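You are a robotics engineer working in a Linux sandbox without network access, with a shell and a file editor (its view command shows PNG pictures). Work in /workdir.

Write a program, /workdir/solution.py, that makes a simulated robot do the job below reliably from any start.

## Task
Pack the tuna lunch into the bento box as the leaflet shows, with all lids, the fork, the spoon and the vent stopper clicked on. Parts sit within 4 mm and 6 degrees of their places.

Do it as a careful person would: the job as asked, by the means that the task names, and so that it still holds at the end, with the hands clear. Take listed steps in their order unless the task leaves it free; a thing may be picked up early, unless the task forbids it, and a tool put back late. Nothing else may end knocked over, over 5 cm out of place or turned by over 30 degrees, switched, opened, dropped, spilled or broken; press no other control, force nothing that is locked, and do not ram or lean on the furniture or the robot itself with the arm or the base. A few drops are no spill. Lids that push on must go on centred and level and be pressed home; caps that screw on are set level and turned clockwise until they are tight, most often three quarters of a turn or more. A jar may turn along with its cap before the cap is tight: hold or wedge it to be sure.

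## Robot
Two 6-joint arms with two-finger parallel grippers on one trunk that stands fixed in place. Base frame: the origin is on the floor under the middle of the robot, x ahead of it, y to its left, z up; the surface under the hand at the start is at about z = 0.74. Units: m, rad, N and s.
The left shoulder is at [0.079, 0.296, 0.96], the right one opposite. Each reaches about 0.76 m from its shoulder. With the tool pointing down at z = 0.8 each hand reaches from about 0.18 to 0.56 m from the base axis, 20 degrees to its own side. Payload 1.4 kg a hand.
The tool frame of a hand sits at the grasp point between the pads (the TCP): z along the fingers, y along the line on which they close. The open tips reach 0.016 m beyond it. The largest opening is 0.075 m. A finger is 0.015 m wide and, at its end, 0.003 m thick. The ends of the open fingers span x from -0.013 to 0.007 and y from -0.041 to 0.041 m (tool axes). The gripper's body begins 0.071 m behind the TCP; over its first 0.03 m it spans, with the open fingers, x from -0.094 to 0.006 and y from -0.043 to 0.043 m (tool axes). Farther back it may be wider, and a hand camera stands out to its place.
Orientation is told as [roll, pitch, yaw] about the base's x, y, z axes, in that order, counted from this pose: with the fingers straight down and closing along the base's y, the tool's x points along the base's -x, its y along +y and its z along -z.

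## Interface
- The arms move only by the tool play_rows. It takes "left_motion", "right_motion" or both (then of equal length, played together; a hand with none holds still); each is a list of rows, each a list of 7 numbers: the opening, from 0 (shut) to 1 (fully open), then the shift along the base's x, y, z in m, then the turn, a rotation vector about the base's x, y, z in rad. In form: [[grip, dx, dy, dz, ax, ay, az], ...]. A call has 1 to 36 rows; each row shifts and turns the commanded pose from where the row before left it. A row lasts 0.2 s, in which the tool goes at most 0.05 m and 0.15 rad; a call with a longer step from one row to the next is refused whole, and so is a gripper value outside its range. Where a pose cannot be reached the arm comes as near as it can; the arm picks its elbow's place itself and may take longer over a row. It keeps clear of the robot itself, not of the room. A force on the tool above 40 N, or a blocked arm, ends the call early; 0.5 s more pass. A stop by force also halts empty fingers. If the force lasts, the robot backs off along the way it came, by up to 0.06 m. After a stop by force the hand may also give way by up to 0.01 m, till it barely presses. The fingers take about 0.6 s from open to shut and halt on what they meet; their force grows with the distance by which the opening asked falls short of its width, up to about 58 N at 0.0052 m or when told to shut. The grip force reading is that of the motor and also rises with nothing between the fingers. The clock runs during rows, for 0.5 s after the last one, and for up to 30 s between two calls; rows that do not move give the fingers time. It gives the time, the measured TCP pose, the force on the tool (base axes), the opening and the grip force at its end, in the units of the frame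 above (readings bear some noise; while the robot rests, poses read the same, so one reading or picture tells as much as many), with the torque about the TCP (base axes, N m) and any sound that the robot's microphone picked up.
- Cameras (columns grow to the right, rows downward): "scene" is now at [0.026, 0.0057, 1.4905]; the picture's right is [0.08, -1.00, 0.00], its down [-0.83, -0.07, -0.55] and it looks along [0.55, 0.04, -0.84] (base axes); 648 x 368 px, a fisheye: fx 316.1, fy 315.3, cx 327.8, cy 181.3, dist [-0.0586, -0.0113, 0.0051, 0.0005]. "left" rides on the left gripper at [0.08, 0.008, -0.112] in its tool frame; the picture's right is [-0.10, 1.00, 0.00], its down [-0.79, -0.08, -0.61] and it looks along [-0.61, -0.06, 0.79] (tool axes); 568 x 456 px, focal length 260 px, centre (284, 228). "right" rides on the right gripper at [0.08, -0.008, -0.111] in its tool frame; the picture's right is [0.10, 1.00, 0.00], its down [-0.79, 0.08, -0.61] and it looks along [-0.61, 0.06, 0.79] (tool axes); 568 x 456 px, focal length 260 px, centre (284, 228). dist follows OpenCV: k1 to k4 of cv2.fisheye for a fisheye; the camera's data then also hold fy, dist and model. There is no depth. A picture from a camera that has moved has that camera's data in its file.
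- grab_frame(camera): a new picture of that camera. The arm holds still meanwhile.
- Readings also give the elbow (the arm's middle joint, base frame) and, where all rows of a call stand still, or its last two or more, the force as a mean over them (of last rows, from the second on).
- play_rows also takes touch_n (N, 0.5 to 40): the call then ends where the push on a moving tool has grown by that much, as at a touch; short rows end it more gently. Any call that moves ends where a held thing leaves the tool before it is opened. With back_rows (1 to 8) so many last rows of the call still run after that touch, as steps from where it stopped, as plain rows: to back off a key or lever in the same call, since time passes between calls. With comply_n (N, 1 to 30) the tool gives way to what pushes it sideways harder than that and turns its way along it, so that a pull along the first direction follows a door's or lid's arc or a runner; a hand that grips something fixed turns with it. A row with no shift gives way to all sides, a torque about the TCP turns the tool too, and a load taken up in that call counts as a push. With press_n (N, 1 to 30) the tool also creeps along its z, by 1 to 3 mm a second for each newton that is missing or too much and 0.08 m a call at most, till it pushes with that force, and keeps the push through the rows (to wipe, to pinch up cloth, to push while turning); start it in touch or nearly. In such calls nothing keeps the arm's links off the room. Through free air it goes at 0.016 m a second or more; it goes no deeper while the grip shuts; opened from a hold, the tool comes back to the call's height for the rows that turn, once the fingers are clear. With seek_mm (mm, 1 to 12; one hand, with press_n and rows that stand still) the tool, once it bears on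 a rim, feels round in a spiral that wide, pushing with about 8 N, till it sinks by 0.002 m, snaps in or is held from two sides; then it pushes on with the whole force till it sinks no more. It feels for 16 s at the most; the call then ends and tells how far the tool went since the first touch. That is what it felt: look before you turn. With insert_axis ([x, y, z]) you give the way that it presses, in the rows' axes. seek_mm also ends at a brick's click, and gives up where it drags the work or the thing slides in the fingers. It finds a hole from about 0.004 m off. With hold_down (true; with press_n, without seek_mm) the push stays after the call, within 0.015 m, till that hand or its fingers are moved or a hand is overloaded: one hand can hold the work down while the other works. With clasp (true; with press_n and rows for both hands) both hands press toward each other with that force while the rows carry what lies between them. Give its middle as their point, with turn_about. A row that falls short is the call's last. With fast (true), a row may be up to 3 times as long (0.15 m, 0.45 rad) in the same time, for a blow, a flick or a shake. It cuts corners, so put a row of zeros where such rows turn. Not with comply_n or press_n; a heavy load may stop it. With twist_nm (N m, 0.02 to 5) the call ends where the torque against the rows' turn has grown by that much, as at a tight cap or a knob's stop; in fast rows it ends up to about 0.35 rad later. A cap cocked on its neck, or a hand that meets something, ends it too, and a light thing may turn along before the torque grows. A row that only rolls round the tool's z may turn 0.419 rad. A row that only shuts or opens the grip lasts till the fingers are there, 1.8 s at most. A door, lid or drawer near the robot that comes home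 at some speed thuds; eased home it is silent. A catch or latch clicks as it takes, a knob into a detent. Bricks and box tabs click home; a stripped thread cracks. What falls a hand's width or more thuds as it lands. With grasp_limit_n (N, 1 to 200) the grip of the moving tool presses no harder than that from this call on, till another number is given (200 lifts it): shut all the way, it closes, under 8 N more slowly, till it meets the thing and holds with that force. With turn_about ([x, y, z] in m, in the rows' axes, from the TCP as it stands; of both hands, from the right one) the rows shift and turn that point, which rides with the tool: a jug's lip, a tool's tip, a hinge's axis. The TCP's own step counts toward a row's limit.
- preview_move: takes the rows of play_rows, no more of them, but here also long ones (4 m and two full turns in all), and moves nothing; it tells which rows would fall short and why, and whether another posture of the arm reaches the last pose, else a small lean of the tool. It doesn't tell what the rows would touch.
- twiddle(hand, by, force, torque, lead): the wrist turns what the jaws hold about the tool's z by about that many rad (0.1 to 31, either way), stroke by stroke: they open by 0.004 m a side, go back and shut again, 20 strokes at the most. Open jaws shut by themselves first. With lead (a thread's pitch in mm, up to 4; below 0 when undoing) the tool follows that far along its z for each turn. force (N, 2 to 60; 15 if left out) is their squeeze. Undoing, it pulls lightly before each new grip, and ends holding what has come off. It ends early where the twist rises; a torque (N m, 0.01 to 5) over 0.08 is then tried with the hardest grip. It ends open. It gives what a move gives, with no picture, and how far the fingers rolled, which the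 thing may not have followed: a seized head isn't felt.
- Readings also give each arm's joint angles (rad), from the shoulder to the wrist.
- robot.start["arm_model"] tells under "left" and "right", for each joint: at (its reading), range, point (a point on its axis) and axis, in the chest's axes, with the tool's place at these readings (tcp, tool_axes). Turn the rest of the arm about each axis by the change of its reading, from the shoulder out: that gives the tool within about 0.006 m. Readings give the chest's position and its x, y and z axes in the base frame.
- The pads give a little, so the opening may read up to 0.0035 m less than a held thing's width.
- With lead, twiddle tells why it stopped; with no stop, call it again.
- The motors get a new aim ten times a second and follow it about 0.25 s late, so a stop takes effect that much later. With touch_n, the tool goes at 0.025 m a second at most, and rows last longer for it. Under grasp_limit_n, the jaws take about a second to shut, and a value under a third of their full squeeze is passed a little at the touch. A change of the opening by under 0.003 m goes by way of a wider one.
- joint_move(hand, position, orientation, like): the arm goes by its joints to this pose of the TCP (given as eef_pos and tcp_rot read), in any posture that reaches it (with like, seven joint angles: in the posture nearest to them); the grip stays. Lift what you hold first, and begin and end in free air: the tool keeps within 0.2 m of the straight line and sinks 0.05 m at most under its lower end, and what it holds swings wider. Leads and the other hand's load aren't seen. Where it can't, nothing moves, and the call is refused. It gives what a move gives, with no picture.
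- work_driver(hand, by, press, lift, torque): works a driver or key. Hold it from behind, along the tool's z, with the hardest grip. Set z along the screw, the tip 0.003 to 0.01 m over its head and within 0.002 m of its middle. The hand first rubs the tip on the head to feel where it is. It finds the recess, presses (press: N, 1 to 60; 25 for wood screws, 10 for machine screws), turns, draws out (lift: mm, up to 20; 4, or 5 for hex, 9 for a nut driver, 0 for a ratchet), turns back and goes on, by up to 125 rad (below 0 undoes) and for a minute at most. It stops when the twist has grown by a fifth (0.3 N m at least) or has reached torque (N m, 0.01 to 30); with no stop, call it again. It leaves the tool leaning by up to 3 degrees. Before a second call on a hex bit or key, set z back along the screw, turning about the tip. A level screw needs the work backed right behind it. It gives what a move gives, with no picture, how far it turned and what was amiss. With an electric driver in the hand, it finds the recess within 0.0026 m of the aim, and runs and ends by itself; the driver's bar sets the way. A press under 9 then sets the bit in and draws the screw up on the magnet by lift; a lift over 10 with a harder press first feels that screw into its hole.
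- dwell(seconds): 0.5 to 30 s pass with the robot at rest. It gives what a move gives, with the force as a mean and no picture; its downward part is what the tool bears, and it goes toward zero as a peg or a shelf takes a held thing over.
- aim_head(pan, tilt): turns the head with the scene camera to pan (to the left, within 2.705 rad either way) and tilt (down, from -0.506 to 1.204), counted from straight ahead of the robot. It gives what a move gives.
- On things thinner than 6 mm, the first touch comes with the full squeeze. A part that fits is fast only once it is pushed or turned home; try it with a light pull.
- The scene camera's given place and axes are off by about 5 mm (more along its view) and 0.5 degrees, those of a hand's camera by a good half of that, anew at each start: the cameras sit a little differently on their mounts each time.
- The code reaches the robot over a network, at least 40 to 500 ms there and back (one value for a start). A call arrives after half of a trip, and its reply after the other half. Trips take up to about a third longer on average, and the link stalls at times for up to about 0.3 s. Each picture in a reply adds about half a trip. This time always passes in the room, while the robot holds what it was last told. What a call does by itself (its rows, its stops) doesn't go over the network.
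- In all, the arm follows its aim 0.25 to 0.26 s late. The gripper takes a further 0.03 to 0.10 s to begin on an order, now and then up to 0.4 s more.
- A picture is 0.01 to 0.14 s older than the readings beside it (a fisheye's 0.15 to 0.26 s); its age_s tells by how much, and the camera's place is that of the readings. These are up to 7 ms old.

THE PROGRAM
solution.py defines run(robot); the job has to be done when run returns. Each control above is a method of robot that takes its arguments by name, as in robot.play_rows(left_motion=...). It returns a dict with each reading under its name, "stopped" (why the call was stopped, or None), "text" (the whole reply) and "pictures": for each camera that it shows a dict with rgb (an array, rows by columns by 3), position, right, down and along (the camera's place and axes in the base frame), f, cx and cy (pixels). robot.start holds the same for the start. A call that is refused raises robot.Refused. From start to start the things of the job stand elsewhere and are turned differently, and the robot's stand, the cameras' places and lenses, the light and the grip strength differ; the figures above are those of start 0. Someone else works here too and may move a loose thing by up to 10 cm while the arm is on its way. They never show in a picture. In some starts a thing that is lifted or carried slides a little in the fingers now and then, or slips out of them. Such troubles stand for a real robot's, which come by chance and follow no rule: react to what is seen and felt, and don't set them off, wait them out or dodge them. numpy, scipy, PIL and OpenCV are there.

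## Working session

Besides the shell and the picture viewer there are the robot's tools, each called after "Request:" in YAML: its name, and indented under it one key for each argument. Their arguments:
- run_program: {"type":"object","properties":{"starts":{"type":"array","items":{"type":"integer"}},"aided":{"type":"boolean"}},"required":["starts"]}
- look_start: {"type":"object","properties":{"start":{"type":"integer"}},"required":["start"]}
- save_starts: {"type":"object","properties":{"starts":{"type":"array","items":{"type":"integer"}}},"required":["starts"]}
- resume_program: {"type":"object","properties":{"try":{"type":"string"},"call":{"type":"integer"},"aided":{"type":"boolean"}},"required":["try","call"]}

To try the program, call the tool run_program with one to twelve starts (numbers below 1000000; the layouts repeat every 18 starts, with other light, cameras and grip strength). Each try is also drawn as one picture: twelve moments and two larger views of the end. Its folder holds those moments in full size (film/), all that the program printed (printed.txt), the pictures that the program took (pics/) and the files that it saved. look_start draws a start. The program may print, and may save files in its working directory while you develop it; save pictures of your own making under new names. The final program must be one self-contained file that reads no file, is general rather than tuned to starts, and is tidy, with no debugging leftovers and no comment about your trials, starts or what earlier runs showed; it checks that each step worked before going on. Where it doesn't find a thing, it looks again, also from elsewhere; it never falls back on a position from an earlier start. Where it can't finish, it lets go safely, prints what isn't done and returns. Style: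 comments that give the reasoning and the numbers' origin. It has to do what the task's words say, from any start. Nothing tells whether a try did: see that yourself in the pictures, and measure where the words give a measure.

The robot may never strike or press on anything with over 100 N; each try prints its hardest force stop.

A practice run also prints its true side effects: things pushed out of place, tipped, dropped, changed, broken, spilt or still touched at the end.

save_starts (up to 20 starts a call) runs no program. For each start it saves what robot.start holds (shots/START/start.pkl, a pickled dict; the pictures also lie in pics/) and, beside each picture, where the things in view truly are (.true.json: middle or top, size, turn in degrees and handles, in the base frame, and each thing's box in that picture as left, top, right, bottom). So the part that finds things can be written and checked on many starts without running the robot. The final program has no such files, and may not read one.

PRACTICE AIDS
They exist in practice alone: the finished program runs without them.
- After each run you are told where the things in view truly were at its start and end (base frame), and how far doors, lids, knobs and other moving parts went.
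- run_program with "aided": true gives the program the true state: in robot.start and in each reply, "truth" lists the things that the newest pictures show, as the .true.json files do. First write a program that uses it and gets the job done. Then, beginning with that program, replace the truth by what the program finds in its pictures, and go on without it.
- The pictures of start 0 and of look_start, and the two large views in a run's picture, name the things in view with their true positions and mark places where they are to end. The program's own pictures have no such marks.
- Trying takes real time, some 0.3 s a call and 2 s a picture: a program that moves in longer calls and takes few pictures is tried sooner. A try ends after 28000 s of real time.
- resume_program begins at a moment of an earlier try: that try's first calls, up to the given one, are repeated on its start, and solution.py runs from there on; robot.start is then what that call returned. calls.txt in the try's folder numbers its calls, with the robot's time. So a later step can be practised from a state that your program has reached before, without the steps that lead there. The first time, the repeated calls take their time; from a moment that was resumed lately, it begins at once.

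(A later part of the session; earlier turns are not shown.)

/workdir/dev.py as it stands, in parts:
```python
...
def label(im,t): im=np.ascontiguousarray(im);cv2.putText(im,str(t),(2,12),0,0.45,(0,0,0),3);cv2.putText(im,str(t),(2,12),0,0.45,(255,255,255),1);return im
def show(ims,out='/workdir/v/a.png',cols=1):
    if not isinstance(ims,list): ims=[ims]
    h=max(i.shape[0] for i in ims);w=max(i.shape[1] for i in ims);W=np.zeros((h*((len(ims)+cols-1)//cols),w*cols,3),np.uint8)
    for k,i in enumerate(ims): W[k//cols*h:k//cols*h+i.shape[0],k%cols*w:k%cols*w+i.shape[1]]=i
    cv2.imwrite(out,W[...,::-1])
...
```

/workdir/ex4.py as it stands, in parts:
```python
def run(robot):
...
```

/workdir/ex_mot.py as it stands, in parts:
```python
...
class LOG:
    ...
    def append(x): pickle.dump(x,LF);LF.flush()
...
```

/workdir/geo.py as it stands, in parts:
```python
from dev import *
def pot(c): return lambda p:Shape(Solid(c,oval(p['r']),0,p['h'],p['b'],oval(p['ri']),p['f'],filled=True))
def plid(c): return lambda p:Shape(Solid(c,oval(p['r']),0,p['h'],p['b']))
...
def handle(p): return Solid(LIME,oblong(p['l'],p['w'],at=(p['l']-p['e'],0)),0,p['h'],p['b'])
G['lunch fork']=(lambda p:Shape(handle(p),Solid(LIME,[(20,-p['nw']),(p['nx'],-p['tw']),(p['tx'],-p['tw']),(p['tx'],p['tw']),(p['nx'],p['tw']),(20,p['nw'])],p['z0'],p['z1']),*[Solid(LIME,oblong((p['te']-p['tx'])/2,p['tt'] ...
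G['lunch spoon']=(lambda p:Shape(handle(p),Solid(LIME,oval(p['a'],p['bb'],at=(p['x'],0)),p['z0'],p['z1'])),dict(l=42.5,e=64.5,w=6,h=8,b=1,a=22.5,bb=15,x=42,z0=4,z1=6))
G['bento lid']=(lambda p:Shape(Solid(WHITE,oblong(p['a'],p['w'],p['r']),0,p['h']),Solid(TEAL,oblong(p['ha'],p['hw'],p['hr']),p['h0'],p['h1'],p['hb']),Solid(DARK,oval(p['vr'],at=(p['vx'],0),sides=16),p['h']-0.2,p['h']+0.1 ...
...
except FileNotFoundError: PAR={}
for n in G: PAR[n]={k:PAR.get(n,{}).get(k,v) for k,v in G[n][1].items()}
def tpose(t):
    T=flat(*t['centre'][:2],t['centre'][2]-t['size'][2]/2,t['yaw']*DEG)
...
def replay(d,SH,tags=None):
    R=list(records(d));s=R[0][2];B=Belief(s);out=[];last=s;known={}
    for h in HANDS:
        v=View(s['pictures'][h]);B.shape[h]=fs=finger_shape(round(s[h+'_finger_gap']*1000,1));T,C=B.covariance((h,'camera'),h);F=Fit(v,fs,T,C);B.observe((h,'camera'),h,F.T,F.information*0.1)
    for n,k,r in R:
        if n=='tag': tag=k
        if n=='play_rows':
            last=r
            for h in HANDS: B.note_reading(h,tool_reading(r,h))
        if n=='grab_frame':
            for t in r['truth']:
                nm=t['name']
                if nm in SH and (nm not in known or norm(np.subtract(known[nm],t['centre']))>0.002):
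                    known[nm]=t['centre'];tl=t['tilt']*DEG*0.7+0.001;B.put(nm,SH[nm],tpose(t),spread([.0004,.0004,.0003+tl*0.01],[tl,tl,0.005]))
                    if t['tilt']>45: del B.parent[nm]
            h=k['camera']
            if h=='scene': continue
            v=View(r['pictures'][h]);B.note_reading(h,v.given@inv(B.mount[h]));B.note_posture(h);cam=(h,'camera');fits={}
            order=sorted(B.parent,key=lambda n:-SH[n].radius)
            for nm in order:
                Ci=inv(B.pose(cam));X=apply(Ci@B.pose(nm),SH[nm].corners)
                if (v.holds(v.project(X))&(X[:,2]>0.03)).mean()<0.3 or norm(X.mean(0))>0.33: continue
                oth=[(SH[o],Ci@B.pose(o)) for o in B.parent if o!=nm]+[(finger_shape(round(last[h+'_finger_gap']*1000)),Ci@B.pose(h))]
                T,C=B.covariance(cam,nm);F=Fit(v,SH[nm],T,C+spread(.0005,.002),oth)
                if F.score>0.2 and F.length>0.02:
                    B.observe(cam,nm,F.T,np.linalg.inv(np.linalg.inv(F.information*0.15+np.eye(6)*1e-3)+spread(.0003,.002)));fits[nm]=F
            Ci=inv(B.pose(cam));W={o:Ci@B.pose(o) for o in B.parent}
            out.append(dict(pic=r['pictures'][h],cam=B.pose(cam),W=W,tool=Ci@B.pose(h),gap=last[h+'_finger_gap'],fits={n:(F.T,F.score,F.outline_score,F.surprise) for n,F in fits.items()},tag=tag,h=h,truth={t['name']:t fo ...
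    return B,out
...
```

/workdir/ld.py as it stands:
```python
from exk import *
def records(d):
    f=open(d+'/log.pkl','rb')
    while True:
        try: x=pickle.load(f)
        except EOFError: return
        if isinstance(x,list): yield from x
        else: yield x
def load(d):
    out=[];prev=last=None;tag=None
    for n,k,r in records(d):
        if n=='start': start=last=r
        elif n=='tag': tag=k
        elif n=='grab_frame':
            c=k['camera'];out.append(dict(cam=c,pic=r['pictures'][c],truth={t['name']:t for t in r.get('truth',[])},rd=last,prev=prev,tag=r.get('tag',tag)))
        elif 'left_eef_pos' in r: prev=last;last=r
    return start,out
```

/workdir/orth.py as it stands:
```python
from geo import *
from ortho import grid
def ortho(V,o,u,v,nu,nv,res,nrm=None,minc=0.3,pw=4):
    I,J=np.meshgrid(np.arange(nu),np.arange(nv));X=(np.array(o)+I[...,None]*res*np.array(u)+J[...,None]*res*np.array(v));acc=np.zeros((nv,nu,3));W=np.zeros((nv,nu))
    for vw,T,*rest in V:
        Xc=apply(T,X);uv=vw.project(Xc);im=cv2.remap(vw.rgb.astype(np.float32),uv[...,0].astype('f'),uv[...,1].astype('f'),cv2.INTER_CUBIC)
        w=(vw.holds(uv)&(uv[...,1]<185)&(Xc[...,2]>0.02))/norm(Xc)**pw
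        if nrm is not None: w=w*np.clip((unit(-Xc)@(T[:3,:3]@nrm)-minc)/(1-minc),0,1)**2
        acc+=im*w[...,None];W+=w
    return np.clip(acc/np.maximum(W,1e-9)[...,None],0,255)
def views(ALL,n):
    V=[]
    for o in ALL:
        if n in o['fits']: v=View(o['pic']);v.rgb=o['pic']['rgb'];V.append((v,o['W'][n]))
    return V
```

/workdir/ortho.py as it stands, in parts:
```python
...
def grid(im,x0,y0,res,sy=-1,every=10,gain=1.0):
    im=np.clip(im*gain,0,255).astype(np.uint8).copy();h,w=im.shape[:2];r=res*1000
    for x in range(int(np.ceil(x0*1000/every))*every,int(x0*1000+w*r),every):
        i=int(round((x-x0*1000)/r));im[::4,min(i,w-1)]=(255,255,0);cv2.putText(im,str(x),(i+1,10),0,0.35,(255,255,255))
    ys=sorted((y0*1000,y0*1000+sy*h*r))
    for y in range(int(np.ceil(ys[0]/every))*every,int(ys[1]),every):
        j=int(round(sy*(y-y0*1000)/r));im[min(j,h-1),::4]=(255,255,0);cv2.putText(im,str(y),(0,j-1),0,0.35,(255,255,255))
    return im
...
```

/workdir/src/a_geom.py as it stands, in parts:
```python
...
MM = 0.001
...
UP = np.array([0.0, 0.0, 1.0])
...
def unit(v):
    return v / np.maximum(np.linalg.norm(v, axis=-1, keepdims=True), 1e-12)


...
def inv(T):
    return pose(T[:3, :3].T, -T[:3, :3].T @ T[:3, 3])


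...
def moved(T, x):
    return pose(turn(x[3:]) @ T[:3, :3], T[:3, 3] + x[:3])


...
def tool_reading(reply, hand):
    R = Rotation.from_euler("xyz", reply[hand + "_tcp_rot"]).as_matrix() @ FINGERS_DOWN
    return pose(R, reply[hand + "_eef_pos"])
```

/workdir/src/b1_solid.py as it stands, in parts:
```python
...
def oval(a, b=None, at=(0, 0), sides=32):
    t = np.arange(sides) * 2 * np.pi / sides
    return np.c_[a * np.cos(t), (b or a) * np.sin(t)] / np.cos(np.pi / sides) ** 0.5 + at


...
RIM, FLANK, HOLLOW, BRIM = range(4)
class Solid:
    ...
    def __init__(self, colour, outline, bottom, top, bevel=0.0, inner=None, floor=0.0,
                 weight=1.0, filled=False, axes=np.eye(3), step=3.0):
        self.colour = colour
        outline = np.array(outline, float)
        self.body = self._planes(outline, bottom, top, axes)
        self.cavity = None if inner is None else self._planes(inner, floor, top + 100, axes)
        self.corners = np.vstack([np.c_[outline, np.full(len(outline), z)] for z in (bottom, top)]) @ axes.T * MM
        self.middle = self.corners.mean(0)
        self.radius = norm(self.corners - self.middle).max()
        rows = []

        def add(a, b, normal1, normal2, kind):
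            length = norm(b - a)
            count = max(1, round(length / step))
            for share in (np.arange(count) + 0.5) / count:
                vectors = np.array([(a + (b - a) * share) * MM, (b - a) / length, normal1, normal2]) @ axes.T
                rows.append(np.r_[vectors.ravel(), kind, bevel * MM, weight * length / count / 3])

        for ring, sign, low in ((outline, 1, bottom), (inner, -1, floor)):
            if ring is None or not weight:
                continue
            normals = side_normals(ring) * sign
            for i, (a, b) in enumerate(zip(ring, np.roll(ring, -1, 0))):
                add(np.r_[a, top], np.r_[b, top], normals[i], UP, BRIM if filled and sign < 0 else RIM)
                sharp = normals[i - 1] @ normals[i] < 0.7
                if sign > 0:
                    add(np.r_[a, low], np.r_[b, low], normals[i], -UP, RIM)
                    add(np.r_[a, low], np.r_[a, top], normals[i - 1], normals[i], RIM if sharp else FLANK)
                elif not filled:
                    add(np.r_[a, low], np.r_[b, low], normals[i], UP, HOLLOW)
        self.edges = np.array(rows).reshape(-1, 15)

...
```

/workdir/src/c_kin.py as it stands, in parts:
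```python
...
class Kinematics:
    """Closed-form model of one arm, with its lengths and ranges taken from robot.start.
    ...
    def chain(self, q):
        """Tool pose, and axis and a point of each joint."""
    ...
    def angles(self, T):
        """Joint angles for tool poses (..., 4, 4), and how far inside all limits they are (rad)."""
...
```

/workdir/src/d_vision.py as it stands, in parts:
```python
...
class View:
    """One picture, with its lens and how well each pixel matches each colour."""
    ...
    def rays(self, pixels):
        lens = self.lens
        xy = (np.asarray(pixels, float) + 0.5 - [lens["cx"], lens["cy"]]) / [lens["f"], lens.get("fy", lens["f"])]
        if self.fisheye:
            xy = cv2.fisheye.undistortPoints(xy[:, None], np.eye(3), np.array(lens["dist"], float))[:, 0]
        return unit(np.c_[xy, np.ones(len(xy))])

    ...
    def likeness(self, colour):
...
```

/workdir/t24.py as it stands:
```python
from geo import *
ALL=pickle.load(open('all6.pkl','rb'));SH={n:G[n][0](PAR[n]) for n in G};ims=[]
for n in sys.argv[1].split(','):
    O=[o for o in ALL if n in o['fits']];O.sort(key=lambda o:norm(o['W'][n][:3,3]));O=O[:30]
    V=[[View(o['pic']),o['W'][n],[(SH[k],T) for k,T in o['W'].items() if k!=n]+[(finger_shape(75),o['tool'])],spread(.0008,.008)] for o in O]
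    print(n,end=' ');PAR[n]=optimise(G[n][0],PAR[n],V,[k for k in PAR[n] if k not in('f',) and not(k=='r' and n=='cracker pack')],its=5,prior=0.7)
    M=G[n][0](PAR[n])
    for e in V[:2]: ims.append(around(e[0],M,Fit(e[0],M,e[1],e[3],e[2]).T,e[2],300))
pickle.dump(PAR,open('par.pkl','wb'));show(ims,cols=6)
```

View /workdir/v/c.png

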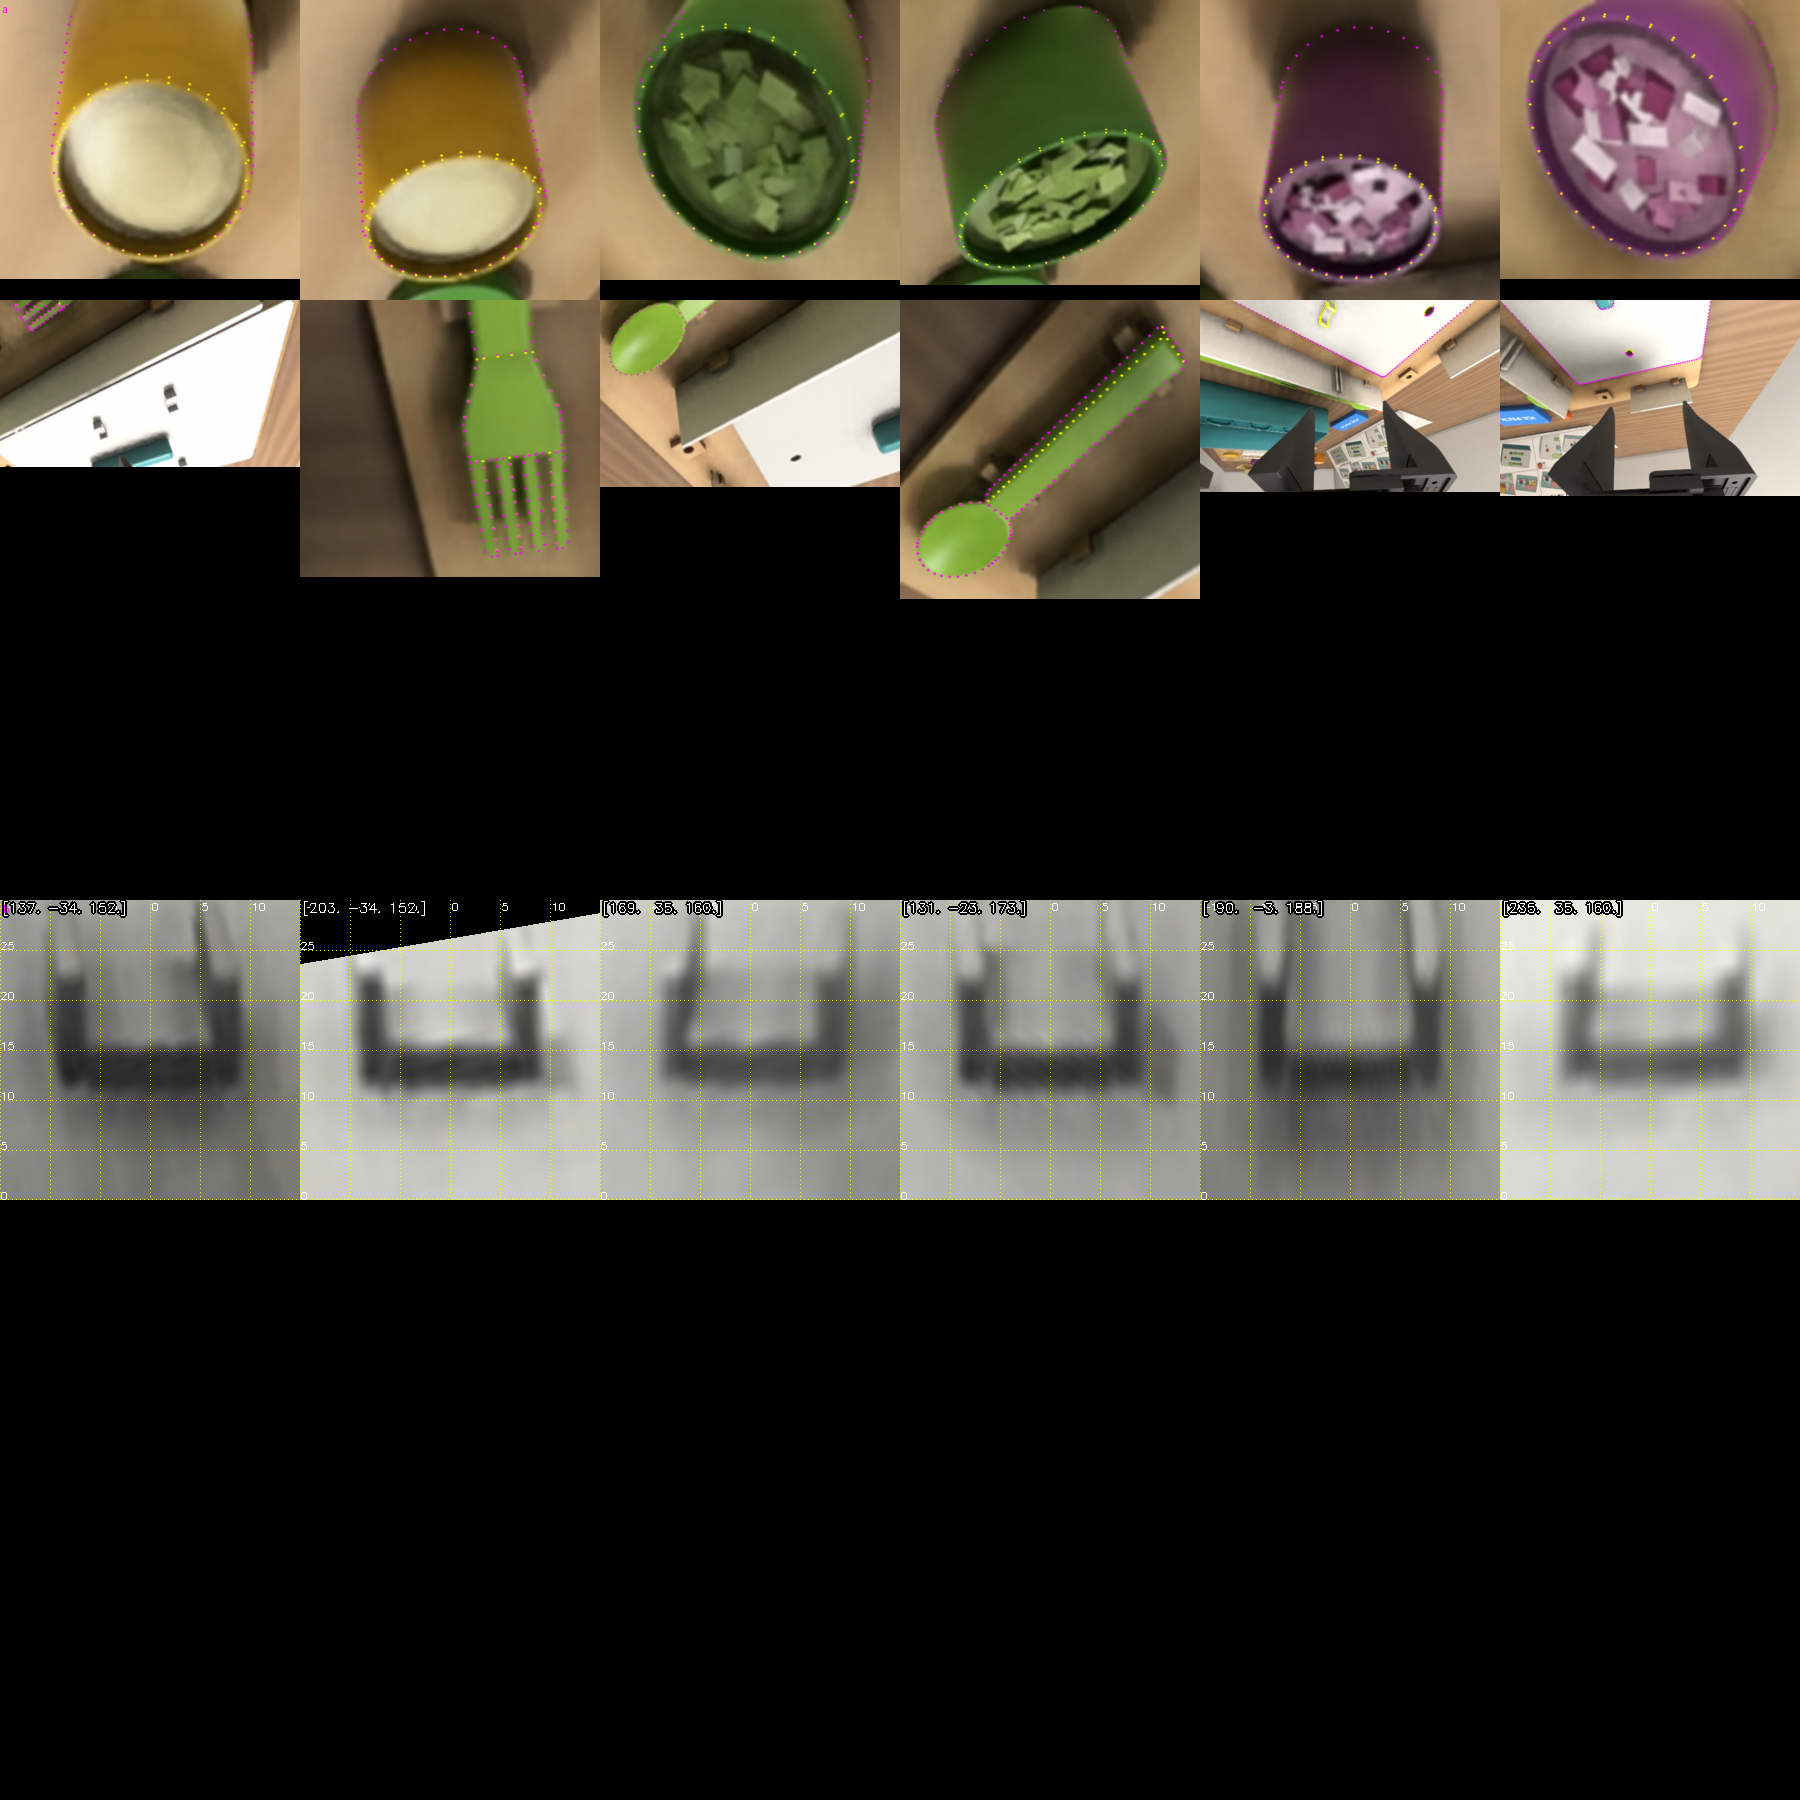

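```bash
cd /workdir; export OMP_NUM_THREADS=1 OPENBLAS_NUM_THREADS=1
python - <<'E'
s=open('src/b1_solid.py').read()
s=s.replace("weight=1.0, filled=False, axes=np.eye(3), step=3.0):","weight=1.0, filled=False, foot_bevel=None, axes=np.eye(3), step=3.0):")
s=s.replace("def add(a, b, normal1, normal2, kind):","def add(a, b, normal1, normal2, kind, rounding=bevel):").replace("kind, bevel * MM, weight","kind, rounding * MM, weight")
s=s.replace("add(np.r_[a, low], np.r_[b, low], normals[i], -UP, RIM)","add(np.r_[a, low], np.r_[b, low], normals[i], -UP, RIM, bevel if foot_bevel is None else foot_bevel)")
open('src/b1_solid.py','w').write(s)
s=open('geo.py').read()
s=s.replace("oval(p['r']),0,p['h'],p['b'],oval(p['ri']),p['f'],filled=True)","oval(p['r']),0,p['h'],0,oval(p['ri']),p['f'],filled=True,foot_bevel=p['b'])")
s=s.replace("for y in (-1,-1/3,1/3,1)])","for y in (-1,-1/3,1/3,1)],only_outline=True)").replace("p['z0'],p['z1'])),dict(l=42.5","p['z0'],p['z1']),only_outline=True),dict(l=42.5")
s=s.replace("for t in r['truth']:\n","for t in r['truth']+[t for t in s['truth'] if t['name']=='vent stopper']:\n").replace("for n in G:\n        S=","for n in ['vent stopper']:\n        S=")
open('geo.py','w').write(s)
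import pickle
P=pickle.load(open('par.pkl','rb'))
for n in list(P):
    if n.endswith('pot') or 'lunch' in n: del P[n]
pickle.dump(P,open('par.pkl','wb'))
E
python geo.py 2>&1 | cut -c1-90 | tail -1; python t24.py 'vent stopper,mayonnaise pot,celery pot,onion pot,lunch fork,lunch spoon'
cat > t25.py <<'E'
from orth import *
ALL=pickle.load(open('all6.pkl','rb'));ims=[]
V=views(ALL,'vent stopper');V.sort(key=lambda e:-np.hypot(*unit(inv(e[1])[:3,3])[:2]))
for v,T in V[:5]:
    c=unit(inv(T)[:3,3]*[1,1,0]);u=np.cross(UP,c);ims.append(grid(ortho([(v,T)],-u*.015+UP*.026,u,(0,0,-1),300,300,.0001),-.015,.026,.0001,every=5))
# all sightings of the stopper in the saved starts
for st in range(18):
    s=pickle.load(open(f'shots/{st}/start.pkl','rb'));v=View(s['pictures']['left']);n,l,stt,c=cv2.connectedComponentsWithStats((v.likeness(RUST)[:300]>0.5).astype(np.uint8))
    for i in range(1,n):
        d=v.given[:3,:3]@v.rays([c[i]])[0];p=v.given[:3,3]+d*(.748-v.given[2,3])/d[2]
        if stt[i,4]>20 and p[1]>0.28: ims.append(label(cv2.resize(cv2.getRectSubPix(s['pictures']['left']['rgb'],(50,50),tuple(c[i])),(300,300),interpolation=cv2.INTER_CUBIC),f'{st} {p[:2].round(2)}'))
show(ims,'v/b.png',cols=6)
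E
python t25.py
```

```text
vent stopper         14 [0.35 0.52 0.55] [0.35 0.52 0.54] [0.42 0.69 1.04]
vent stopper n 14 score 0.597 rms 0.397 {'r': 7.67, 'z': 4.6, 'h': 16.09, 'b': 0.32, 's': 3.99}
mayonnaise pot n 30 score 0.444 rms 0.499 {'r': 19.72, 'h': 38.98, 'b': 1.84, 'ri': 18.64}
celery pot n 30 score 0.541 rms 0.428 {'r': 19.33, 'h': 39.31, 'b': 0.08, 'ri': 19.01}
onion pot n 30 score 0.512 rms 0.456 {'r': 19.39, 'h': 39.34, 'b': 0.03, 'ri': 19.0}
lunch fork n 30 score 0.645 rms 0.314 {'l': 42.84, 'e': 64.98, 'w': 6.03, 'h': 8.51, 'b': 2.76, 'nw': 5.73, 'nx': 32.19, 'tw': 10.9, 'tx': 40.25, 'te': 64.37, 'tt': 1.58, 'z0': 5.5, 'z1': 5.18}
lunch spoon n 30 score 0.711 rms 0.354 {'l': 41.86, 'e': 64.34, 'w': 5.5, 'h': 7.15, 'b': 0.11, 'a': 23.39, 'bb': 14.97, 'x': 41.35, 'z0': 6.66, 'z1': 6.46}
```

View /workdir/v/b.png

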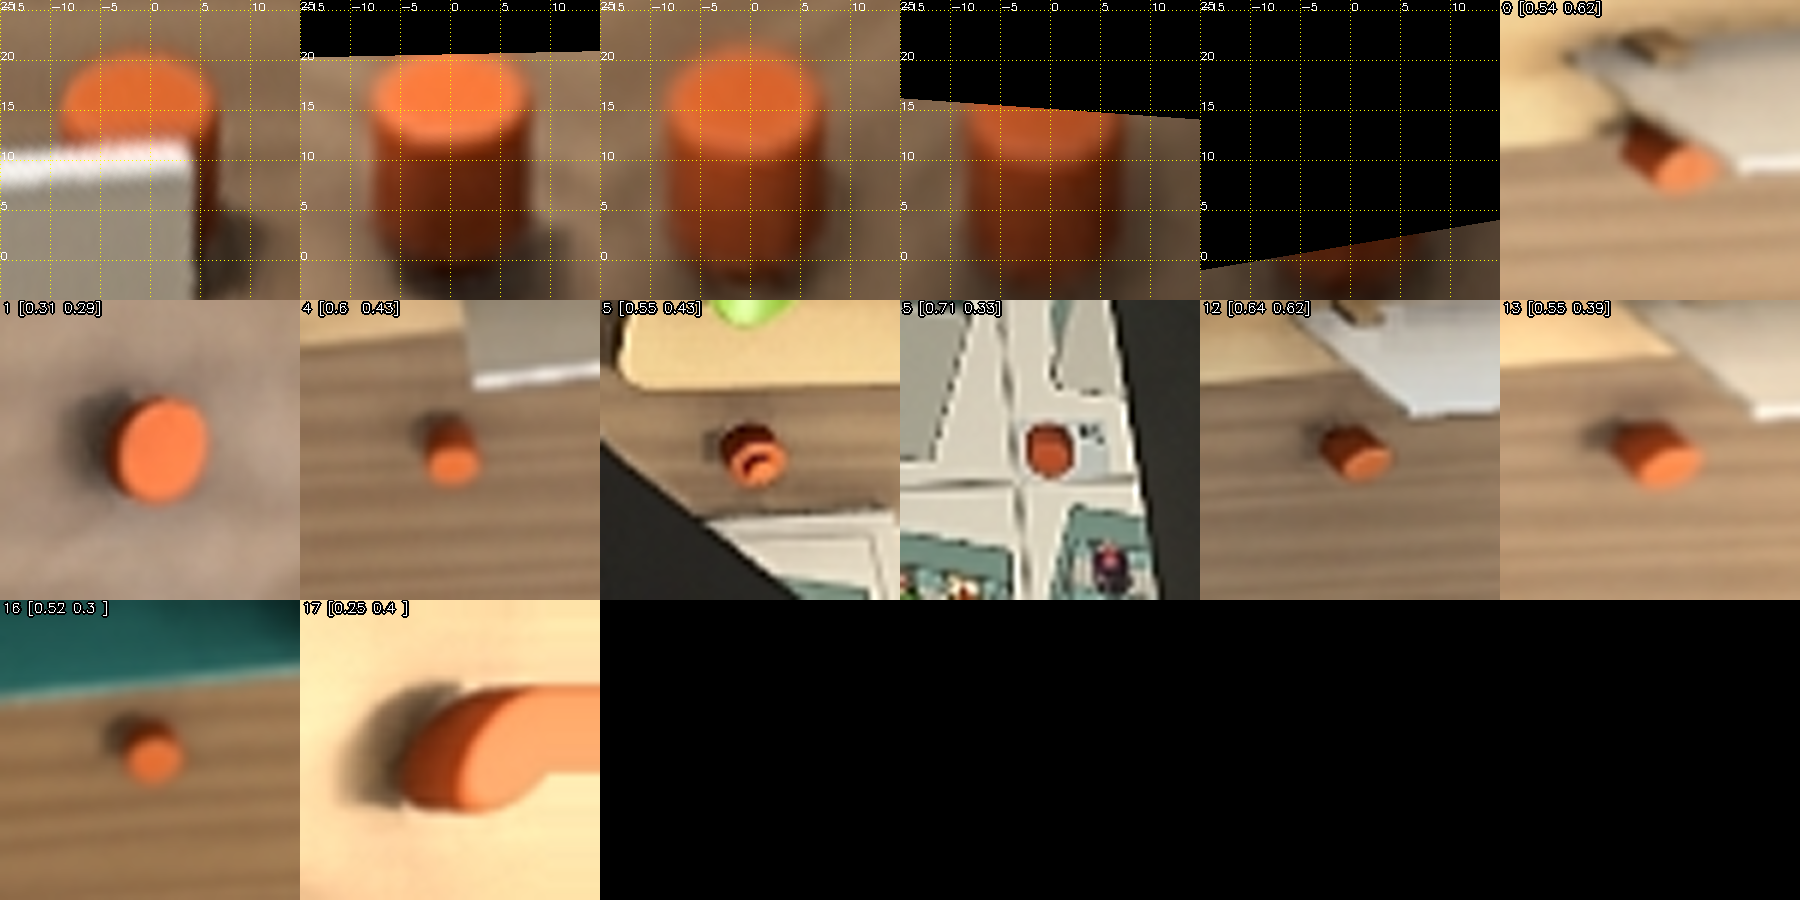

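```bash
cd /workdir; export OMP_NUM_THREADS=1 OPENBLAS_NUM_THREADS=1
cat > t26.py <<'E'
from dev import *
for st in (4,7,10):
  R=list(records(f'runs/006_start{st}'));s=R[0][2]
  for h in HANDS:
    K=Kinematics(s,h);C=tool_reading(s,h);O=[];TT=[]
    for n,k,r in R:
        if n=='play_rows' and h+'_motion' in k:
            for row in k[h+'_motion']: C=moved(C,np.array(row[1:]))
            T=tool_reading(r,h);q=K.angles(T)[0];qc=K.angles(C)[0]
            if not any(row[1:]): 
                _,A,P=K.chain(q);J=np.c_[np.cross(A,T[:3,3]-P),A];O.append(qc-q);TT.append(J@np.r_[r[h+'_mean force'],r[h+'_torque']])
    O,TT=np.array(O),np.array(TT);O-=O.mean(0);TT-=TT.mean(0)
    print(st,h,'k',(O*TT).sum(0)/(O*O).sum(0),'corr',(O*TT).sum(0)/np.sqrt((O*O).sum(0)*(TT*TT).sum(0)),'sd',TT.std(0))
E
python t26.py; grep -h -v '^left_\|^right_\|^chest\|^head' runs/002_start3/printed.txt | cut -c1-400 | head -20
```

```text
4 left k [ -21.52   63.51 -100.77   75.41   -1.95   -8.88] corr [-0.37  0.69 -0.47  0.46 -0.11 -0.29] sd [0.23 0.64 1.64 1.2  0.1  0.18]
4 right k [ -20.41   49.22 -142.54   37.79    2.2    -7.89] corr [-0.35  0.66 -0.62  0.22  0.11 -0.27] sd [0.22 0.53 1.47 1.03 0.11 0.14]
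7 left k [-18.45  43.66 -58.54  24.39  -1.98  -2.41] corr [-0.3   0.51 -0.29  0.15 -0.13 -0.07] sd [0.23 0.56 1.56 1.15 0.09 0.17]
7 right k [-44.36  30.32 -89.33 -13.93  12.11  -7.78] corr [-0.53  0.53 -0.48 -0.08  0.57 -0.27] sd [0.3  0.41 1.19 0.92 0.1  0.15]
10 left k [-28.92  34.49 -91.84  48.8   -1.41  -8.63] corr [-0.41  0.54 -0.52  0.35 -0.08 -0.29] sd [0.22 0.48 1.42 1.04 0.09 0.16]Traceback (most recent call last):
  File "/workdir/t26.py", line 11, in <module>
    _,A,P=K.chain(q);J=np.c_[np.cross(A,T[:3,3]-P),A];O.append(qc-q);TT.append(J@np.r_[r[h+'_mean force'],r[h+'_torque']])
                                                                                       ~^^^^^^^^^^^^^^^^^
KeyError: 'right_mean force'
grep: runs/002_start3/printed.txt: No such file or directory
```

```bash
cd /workdir; ls; wc -l src/*
```

```text
all6.pkl
box1.pkl
box2.pkl
box3.pkl
cams0.pkl
dev.py
ex1.py
ex2.py
ex3.py
ex4.py
ex_kin.py
ex_lib.py
ex_mot.py
ex_vis.py
exk.py
geo.py
kin.pkl
kin2.pkl
kin3.pkl
kin4.pkl
ld.py
lens.pkl
mont.py
orth.py
ortho.py
par.pkl
pics
runs
shots
solution.py
src
start0
sweep.pkl
t1.py
t10.py
t11.py
t12.py
t13.py
t14.py
t15.py
t16.py
t17.py
t18.py
t19.py
t2.py
t20.py
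t21.py
t22.py
t23.py
t24.py
t25.py
t26.py
t3.py
t3b.py
t3c.py
t4.py
t5.py
t6.py
t6b.py
t7.py
t8.py
t9.py
truths.py
v
   91 src/a_geom.py
  133 src/b1_solid.py
   39 src/b2_parts.py
   61 src/c_kin.py
  215 src/d_vision.py
  156 src/e_belief.py
  695 total
```

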